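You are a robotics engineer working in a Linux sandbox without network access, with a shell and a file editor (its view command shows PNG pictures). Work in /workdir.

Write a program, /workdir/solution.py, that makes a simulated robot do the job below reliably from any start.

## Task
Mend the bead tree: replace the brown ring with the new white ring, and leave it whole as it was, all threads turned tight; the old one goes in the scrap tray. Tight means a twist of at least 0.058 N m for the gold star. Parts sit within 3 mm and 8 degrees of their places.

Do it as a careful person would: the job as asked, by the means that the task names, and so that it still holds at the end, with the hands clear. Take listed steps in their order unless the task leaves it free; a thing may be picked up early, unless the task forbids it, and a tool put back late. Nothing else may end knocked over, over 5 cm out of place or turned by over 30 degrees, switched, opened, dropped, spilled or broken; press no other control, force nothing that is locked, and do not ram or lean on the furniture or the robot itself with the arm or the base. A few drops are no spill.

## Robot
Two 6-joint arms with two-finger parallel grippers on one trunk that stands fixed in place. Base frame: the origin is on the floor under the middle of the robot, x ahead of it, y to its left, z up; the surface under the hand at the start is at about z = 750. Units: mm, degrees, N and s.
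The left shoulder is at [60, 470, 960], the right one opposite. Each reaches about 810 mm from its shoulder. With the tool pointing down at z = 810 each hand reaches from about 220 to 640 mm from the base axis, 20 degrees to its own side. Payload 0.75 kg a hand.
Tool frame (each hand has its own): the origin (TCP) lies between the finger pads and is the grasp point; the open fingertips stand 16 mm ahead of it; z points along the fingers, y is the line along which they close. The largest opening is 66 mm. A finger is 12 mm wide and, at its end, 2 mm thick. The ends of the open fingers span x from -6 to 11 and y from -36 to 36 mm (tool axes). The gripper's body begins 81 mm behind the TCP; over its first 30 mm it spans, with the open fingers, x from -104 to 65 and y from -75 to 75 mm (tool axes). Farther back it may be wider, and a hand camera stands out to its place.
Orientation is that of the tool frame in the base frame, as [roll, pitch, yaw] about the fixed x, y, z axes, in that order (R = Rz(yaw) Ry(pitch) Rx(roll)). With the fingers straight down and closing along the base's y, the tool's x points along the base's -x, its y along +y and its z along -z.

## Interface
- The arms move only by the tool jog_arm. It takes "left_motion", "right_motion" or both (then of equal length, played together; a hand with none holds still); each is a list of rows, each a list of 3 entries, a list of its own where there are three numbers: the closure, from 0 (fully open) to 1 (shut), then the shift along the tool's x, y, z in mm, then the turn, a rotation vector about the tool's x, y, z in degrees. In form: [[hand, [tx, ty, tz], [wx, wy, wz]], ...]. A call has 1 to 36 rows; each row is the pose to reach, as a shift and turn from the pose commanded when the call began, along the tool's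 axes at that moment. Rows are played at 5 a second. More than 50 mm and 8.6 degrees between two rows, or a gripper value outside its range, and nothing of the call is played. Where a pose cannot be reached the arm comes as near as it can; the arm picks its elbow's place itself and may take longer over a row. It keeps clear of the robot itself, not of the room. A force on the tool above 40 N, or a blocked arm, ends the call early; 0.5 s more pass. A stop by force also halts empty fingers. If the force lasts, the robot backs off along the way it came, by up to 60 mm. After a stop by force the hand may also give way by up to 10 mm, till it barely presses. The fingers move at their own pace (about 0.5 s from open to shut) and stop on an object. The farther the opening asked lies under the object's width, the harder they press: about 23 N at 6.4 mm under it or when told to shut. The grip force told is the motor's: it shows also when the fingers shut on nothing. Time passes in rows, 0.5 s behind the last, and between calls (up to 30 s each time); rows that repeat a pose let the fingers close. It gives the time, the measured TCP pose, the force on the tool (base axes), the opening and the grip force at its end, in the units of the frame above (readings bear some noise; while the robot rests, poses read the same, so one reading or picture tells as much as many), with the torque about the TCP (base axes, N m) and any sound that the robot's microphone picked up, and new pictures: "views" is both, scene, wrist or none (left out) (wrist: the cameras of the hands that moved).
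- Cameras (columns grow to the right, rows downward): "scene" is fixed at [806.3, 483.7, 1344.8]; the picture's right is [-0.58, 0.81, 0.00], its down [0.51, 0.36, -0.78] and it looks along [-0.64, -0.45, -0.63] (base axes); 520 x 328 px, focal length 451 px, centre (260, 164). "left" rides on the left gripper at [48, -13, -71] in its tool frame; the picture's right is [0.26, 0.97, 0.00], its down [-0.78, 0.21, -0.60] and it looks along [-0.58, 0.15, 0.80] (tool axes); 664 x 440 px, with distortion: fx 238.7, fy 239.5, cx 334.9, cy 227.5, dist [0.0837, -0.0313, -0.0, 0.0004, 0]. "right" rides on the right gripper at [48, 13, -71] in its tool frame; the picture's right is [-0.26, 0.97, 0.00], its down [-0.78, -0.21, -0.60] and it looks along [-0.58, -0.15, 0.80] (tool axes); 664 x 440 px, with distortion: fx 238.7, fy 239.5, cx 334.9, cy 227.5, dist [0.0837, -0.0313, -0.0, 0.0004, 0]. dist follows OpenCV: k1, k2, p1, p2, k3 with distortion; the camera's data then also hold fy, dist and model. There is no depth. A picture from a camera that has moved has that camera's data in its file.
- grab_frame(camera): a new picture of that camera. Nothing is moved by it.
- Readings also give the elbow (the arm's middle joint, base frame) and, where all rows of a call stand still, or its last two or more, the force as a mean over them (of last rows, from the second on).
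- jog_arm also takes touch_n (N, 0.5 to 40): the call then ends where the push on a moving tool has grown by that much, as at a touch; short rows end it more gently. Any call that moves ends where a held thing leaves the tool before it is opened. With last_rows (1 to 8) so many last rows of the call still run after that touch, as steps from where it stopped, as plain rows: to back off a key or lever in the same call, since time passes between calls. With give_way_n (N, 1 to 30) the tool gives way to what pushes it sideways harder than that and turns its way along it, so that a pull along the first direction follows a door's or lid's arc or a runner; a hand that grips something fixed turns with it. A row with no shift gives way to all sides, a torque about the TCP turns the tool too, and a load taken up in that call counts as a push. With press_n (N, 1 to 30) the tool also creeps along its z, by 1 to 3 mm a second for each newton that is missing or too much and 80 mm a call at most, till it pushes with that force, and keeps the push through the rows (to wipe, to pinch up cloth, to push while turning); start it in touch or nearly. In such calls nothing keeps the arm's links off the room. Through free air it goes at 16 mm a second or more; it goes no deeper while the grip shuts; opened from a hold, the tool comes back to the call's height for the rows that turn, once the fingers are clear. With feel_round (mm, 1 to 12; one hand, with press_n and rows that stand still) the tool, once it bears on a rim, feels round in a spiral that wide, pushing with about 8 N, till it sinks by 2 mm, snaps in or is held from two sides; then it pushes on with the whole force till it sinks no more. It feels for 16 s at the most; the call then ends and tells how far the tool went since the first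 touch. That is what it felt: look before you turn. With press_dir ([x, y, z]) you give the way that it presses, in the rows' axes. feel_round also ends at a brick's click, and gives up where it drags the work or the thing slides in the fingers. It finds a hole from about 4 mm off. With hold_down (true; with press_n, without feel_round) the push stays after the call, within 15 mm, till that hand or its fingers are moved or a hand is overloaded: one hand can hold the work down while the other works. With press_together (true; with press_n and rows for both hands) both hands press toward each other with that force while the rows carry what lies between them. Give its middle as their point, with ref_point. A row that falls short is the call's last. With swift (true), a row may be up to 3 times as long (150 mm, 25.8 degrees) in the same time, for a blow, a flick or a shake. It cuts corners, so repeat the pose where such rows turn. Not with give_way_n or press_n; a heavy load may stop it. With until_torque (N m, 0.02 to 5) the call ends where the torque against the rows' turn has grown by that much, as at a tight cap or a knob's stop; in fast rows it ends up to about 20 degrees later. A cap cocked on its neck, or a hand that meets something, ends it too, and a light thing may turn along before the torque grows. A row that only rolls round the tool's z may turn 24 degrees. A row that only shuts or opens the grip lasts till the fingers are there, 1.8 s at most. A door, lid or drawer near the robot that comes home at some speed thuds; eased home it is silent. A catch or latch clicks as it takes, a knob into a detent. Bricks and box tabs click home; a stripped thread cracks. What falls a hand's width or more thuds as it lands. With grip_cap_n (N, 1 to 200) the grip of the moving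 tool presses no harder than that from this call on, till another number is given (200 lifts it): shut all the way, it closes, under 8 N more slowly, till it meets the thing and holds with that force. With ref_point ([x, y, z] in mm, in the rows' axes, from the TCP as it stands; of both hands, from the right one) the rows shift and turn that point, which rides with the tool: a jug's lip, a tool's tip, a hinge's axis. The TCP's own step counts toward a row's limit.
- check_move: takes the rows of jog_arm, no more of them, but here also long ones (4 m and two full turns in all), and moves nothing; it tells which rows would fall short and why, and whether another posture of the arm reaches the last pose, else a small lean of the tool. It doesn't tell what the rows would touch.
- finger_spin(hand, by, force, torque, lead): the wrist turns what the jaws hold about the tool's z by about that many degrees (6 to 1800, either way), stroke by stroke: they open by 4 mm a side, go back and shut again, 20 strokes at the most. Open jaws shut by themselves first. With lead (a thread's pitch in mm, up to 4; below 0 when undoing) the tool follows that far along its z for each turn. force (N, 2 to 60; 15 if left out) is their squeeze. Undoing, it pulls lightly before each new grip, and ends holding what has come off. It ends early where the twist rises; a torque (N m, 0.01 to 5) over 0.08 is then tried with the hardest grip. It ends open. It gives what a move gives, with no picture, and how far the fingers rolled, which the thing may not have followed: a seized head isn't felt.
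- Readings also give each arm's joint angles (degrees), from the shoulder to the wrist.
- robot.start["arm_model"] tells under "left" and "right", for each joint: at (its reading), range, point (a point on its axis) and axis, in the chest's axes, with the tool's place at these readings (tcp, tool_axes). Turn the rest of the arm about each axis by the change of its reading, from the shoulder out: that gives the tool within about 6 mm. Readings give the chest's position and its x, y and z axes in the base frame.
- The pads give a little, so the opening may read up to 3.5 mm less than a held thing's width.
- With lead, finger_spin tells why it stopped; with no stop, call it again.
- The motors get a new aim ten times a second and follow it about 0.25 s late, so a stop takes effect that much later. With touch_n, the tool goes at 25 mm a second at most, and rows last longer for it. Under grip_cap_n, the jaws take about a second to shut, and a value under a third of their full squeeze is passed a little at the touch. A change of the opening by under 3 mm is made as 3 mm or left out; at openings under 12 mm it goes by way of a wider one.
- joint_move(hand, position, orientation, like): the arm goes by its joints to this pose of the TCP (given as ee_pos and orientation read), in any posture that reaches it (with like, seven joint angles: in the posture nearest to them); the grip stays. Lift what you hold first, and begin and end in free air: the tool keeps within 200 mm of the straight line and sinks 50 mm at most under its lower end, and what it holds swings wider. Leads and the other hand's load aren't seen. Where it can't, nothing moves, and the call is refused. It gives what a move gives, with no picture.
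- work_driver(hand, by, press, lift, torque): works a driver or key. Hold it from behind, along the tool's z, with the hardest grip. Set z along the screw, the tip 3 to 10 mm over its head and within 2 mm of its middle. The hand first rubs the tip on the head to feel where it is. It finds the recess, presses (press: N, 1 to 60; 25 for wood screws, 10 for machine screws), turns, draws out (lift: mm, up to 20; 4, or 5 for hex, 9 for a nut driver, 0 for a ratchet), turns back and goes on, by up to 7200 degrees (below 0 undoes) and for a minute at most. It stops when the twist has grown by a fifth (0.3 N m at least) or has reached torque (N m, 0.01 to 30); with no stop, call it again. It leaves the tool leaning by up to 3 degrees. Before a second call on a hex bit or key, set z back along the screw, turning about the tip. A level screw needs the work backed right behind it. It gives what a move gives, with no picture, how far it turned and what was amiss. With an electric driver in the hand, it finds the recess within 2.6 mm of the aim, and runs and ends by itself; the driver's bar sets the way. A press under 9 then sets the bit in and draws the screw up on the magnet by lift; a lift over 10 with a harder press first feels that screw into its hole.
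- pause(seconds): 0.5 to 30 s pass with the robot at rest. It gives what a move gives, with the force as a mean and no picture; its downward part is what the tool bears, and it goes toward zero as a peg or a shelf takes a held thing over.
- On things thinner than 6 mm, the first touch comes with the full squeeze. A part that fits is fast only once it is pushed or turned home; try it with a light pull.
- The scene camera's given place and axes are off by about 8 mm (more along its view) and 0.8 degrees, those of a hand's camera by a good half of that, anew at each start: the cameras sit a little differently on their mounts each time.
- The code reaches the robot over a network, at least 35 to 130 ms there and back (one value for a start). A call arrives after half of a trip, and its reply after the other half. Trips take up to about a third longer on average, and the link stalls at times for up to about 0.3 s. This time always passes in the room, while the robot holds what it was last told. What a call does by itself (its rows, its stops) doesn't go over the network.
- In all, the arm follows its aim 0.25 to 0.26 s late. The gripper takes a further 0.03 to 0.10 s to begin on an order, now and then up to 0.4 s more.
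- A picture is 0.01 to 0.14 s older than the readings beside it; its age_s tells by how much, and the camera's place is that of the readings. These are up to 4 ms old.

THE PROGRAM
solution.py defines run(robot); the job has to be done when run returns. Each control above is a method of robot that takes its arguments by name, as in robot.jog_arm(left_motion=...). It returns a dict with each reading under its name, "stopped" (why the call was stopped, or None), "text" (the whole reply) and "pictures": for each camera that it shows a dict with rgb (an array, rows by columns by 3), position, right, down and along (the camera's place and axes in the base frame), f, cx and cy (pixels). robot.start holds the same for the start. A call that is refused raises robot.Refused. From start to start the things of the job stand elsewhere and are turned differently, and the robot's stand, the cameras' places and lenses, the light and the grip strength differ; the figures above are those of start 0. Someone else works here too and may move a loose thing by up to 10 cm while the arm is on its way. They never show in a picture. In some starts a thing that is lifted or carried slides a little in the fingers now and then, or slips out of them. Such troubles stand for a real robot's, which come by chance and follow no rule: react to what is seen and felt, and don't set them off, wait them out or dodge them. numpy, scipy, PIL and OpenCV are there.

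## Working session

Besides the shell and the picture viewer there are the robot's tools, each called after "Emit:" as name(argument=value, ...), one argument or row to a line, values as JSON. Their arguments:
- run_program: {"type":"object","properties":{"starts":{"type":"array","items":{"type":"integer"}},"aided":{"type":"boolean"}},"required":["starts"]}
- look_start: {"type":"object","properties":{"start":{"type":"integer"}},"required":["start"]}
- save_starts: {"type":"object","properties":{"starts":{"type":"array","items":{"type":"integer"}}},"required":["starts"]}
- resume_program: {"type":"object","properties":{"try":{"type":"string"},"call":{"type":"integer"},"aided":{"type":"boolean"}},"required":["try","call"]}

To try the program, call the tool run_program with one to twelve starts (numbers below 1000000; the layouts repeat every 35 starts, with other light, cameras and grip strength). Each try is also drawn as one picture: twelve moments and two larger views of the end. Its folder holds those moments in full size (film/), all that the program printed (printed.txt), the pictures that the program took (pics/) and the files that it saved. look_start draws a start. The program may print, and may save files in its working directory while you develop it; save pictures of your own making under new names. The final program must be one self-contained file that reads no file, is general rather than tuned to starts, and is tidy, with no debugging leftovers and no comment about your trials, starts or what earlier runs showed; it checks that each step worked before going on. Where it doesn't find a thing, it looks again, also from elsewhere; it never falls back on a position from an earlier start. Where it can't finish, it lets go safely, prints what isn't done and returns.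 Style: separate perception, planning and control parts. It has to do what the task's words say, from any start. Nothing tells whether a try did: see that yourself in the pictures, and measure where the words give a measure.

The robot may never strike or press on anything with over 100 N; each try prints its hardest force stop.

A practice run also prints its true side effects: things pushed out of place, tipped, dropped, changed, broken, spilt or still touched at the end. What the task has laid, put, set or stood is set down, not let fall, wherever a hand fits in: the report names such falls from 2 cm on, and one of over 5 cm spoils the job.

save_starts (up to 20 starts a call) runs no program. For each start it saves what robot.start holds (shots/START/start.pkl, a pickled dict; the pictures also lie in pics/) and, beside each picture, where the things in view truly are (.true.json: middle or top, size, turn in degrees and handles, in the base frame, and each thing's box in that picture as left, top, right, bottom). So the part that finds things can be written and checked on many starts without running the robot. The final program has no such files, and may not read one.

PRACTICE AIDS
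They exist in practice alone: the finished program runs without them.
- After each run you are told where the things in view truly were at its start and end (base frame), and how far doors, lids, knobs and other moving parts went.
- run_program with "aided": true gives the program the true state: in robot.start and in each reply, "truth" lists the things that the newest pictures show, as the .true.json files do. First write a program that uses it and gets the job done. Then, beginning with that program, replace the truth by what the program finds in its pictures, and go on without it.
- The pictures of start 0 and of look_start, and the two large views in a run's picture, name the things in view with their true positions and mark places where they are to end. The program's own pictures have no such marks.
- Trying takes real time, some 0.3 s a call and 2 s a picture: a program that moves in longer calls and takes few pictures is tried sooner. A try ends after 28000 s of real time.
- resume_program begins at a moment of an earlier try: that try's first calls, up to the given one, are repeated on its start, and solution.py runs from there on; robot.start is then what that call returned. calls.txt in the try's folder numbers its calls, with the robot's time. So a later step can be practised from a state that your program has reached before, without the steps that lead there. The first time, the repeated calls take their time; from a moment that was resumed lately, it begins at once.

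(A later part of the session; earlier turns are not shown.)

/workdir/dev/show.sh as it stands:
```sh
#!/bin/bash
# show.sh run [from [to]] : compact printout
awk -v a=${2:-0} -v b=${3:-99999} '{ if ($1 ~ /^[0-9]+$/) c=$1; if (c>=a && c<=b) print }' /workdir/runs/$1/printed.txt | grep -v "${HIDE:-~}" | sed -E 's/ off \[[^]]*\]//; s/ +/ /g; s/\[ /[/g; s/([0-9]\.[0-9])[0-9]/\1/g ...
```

Emit:
resume_program(
  try="024_start1",
  call=168,
  aided=true,
)

```text
start 1: the program ran to its end; ended at 355 s after 77 calls; force stops 0; side effects: tree star is still touched; picture: runs/027_start1/film.png
truly, at the start (base frame, mm): large green bead ring middle [390.0, 70.0, 788.0], turned -90.0 degrees; white ring middle [250.0, 236.0, 754.0], turned 118.0 degrees; red bead ring middle [390.0, 70.0, 806.0], turned -90.0 degrees; blue bead ring middle [390.0, 70.0, 815.0], turned -90.0 degrees; small green bead ring middle [390.0, 70.0, 824.0], turned -90.0 degrees; gold star middle [390.0, 70.0, 845.0], turned -90.0 degrees; brown ring middle [390.0, 70.0, 797.0], turned -90.0 degrees; scrap tray top [310.0, -80.0, 754.0], turned -90.0 degrees; tare key middle [494.0, 309.0, 768.0], slid to -0.0 (shut 0.0, open 2.0); scrap tray middle [310.0, -80.0, 760.0], turned -90.0 degrees; black marble plinth middle [390.0, 70.0, 793.0], turned -90.0 degrees; steel weighing cup middle [560.0, 225.0, 770.0], turned -90.0 degrees; bead sorting dish middle [520.0, 120.0, 763.0], turned -90.0 degrees; gram scale middle [548.0, 350.0, 761.0], turned -90.0 degrees; bead spoon middle [485.0, -20.0, 757.0], turned -85.0 degrees; big-eye needle middle [634.0, -67.0, 860.0], turned -120.0 degrees
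truly, at the end (base frame, mm): large green bead ring middle [401.0, 63.0, 789.0], turned -85.0 degrees; white ring middle [250.0, 236.0, 754.0], turned 118.0 degrees; red bead ring middle [401.0, 63.0, 807.0], turned -82.0 degrees; blue bead ring middle [401.0, 63.0, 816.0], turned -80.0 degrees; small green bead ring middle [401.0, 63.0, 825.0], turned -81.0 degrees; gold star middle [402.0, 63.0, 850.0], turned 177.0 degrees; brown ring middle [401.0, 63.0, 798.0], turned -85.0 degrees; scrap tray top [310.0, -80.0, 754.0], turned -90.0 degrees; black marble plinth middle [401.0, 63.0, 793.0], turned -87.0 degrees; bead sorting dish middle [520.0, 120.0, 763.0], turned -90.0 degrees; bead spoon middle [485.0, -20.0, 757.0], turned -85.0 degrees; scrap tray middle [310.0, -80.0, 760.0], turned -90.0 degrees; steel weighing cup middle [560.0, 225.0, 770.0], turned -90.0 degrees; big-eye needle middle [634.0, -67.0, 860.0], turned -120.0 degrees; pearl stringing needle middle [642.0, -61.0, 831.0], turned -120.0 degrees; tare key middle [494.0, 309.0, 768.0], slid to -0.0 (shut 0.0, open 2.0)
truly, parts that move: tare key slides from 0 (shut) to 2 (open) mm: -0 at the start, -0 to -0 on the way, -0 at the end
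 recent call last):
  File "solution.py", line 1712, in EXPERIMENT
    if j.load_height() > ROD_TOP - 1.5: h.press(5, feel_round=3); st('felt'); j.track_tree(5.)
                                                                              ~~~~~~~~~~~~^^^^
  File "solution.py", line 1660, in g
    try: r = f(self, *a, **k)
             ~^^^^^^^^^^^^^^^
  File "solution.py", line 1282, in track_tree
    raise Mishap("the tree is not where it was")
<run_path>.Mishap: the tree is not where it was
```

```bash
cd /workdir; W=400 dev/show.sh 027_start1 | sed -E 's/track \[[^]]*\]/trk/'
```

```text
 169 200 trk rel [-0.6 -1.3 14.8] held [1.0 0.0 33.0] [-1.7 0.2]
--- tilt 0 off 0 fw 40
 171 203 trk rel [-1.9 -1.2 11.7] held [1.8 -0.2 32.0] [-1.8 0.3]
 176 209 trk rel [-0.4 -0. 3.9] held [2.2 -0.2 31.3] [-1.9 0.1]
 177 211 pressed [397.3 74.3 864.9] q6 49 Fz 10.9 star [395, 68, 852] y179 t1 | plinth [390, 71, 793] y-88 t0 
 178 212 trk rel [4.3 -3.5 0.5 ] held [0.9 0.3 32.9] [-1.8 -0.6 ]
 179 212 STOP stopped in row 7 (left hand): it sank and bears again, or is held from two sides; the commanded pose is now the measured one q [49. 41. 0. 66. 0. 74. 49.] F [1.5, -2.2, 0.6]
 179 220 felt [401.2 73.1 858.5] q6 49 Fz 0.6 star [399, 67, 846] y179 t2 | plinth [390, 71, 793] y-88 t0 [4.0, -0.6, -6.5]
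 180 221 trk rel [7.8 -4.0 -6.2] held [1.0 0.3 33.2] [-3.4 -0.3]
 183 226 turned 40 False z 45.2 hd 2 q6 9 star [395, 63, 847] y140 t3 | plinth [390, 71, 793] y-88 t0
 188 232 trk rel [4.1 -7.1 3.7 ] held [1.7 0.2 32.2] [-2.5 -0.5]
 188 232 lifts True
 190 235 trk rel [4.1 -8.0 6.7] held [1.7 0.3 32.4] [-3.7 -0.4]
--- tilt 0 off 2.5 fw 120
 192 238 trk rel [-0.7 0.1 3.2] held [2.0 -0.0 32.2] [-4.1 0.3]
 195 242 trk rel [-0.7 3.3 2.8] held [1.9 0.3 32.3] [-3.9 -0.5]
 196 244 pressed [394.3 79.4 864.5] q6 50 Fz 7.5 star [391, 74, 852] y180 t3 | plinth [390, 71, 793] y-88 t0 
 197 245 trk rel [-0.2 3.1 0.8] held [1.7 0.5 32.4] [-3.7 -0.8]
 198 262 felt [395.7 78.5 864.4] q6 50 Fz 10.9 star [393, 73, 852] y180 t3 | plinth [390, 71, 793] y-88 t0 [1.0, -0.9, -0.2]
 199 263 trk rel [0.6 1.1 1.2] held [2.4 -0.2 31.6 ] [-4.2 0.5]
 202 272 turned 120 False z 45.1 hd 2 q6 -70 star [393, 66, 854] y59 t3 | plinth [390, 71, 793] y-88 t0
 205 275 trk rel [5.3 -7.1 10.1] held [1.7 0.1 32.2] [-3.5 0.0]
 205 275 lifts True
 207 279 trk rel [2.6 -8.8 13.4] held [1.6 0.1 32.4] [-3.6 0.0]
--- tilt 3 off 0 fw 200
 209 282 trk rel [-1.2 -3.9 9.7] held [1.7 -0.0 32.4] [-3.9 0.5 ]
 212 286 trk rel [-0.3 -0.1 4. ] held [2.3 -0.1 31.7] [-4.1 0.4]
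 213 288 pressed [395.7 76.9 862.2] q6 48 Fz 9.7 star [392, 71, 850] y179 t1 | plinth [391, 71, 793] y-88 t1 
 214 289 trk rel [-1.2 -0.1 -1.9] held [2.2 -0.2 32.0] [-4.1 0.9]
 217 300 turned 200 False z 44.9 hd 2 q6 -151 star [395, 69, 850] y-21 t1 | plinth [394, 69, 793] y-88 t1
 225 310 trk rel [1.1 0.2 -2.5] held [2.1 -0.1 32.1] [-2.2 0.7]
 227 313 lifts False
 227 313 set down [400.5 70.7 867.1] q6 -151 Fz -2.5 star [399, 64, 855] y-20 t2 | plinth [400, 63, 799] y-85 t2 
 230 319 turned -220 False z 45.3 hd 5 q6 68 star [398, 65, 850] y-161 t1 | plinth [398, 65, 793] y-86 t0
 235 325 trk rel [-5.9 -2.5 13.5] held [7.1 -0.6 24.1] [-1.3 -1.6]
 235 325 lifts True
 237 328 trk rel [-5.2 -1.2 12.7] held [5.6 -0.0 26.6] [-1.8 -1.8]
--- tilt -3 off 1 fw 200
 239 331 trk rel [1.9 -1.2 7.0] held [3.6 -0.3 29.4] [-2.0 -0.1]
 241 333 trk rel [1.1 0.9 2.0] held [2.7 -0.2 30.4] [-1.3 -0.0]
 242 335 pressed [403.1 71.3 864.1] q6 51 Fz 4.3 star [400, 65, 852] y180 t3 | plinth [398, 65, 793] y-86 t0 
 243 336 trk rel [1.2 0.3 2.2] held [2.9 -0.2 30.2] [-1.7 -0.0]
 244 354 felt [405.1 68.9 861. ] q6 49 Fz 7.1 star [402, 63, 850] y178 t1 | plinth [401, 63, 793] y-87 t1 [1.9, -2.0, -2.7]
Traceback (most recent call last):
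 File "solution.py", line 1712, in EXPERIMENT
 if j.load_height() > ROD_TOP - 1.5: h.press(5, feel_round=3); st('felt'); j.track_tree(5.)
 File "solution.py", line 1660, in g
 try: r = f(self, *a, **k)
 File "solution.py", line 1282, in track_tree
 raise Mishap("the tree is not where it was")
<run_path>.Mishap: the tree is not where it was
```

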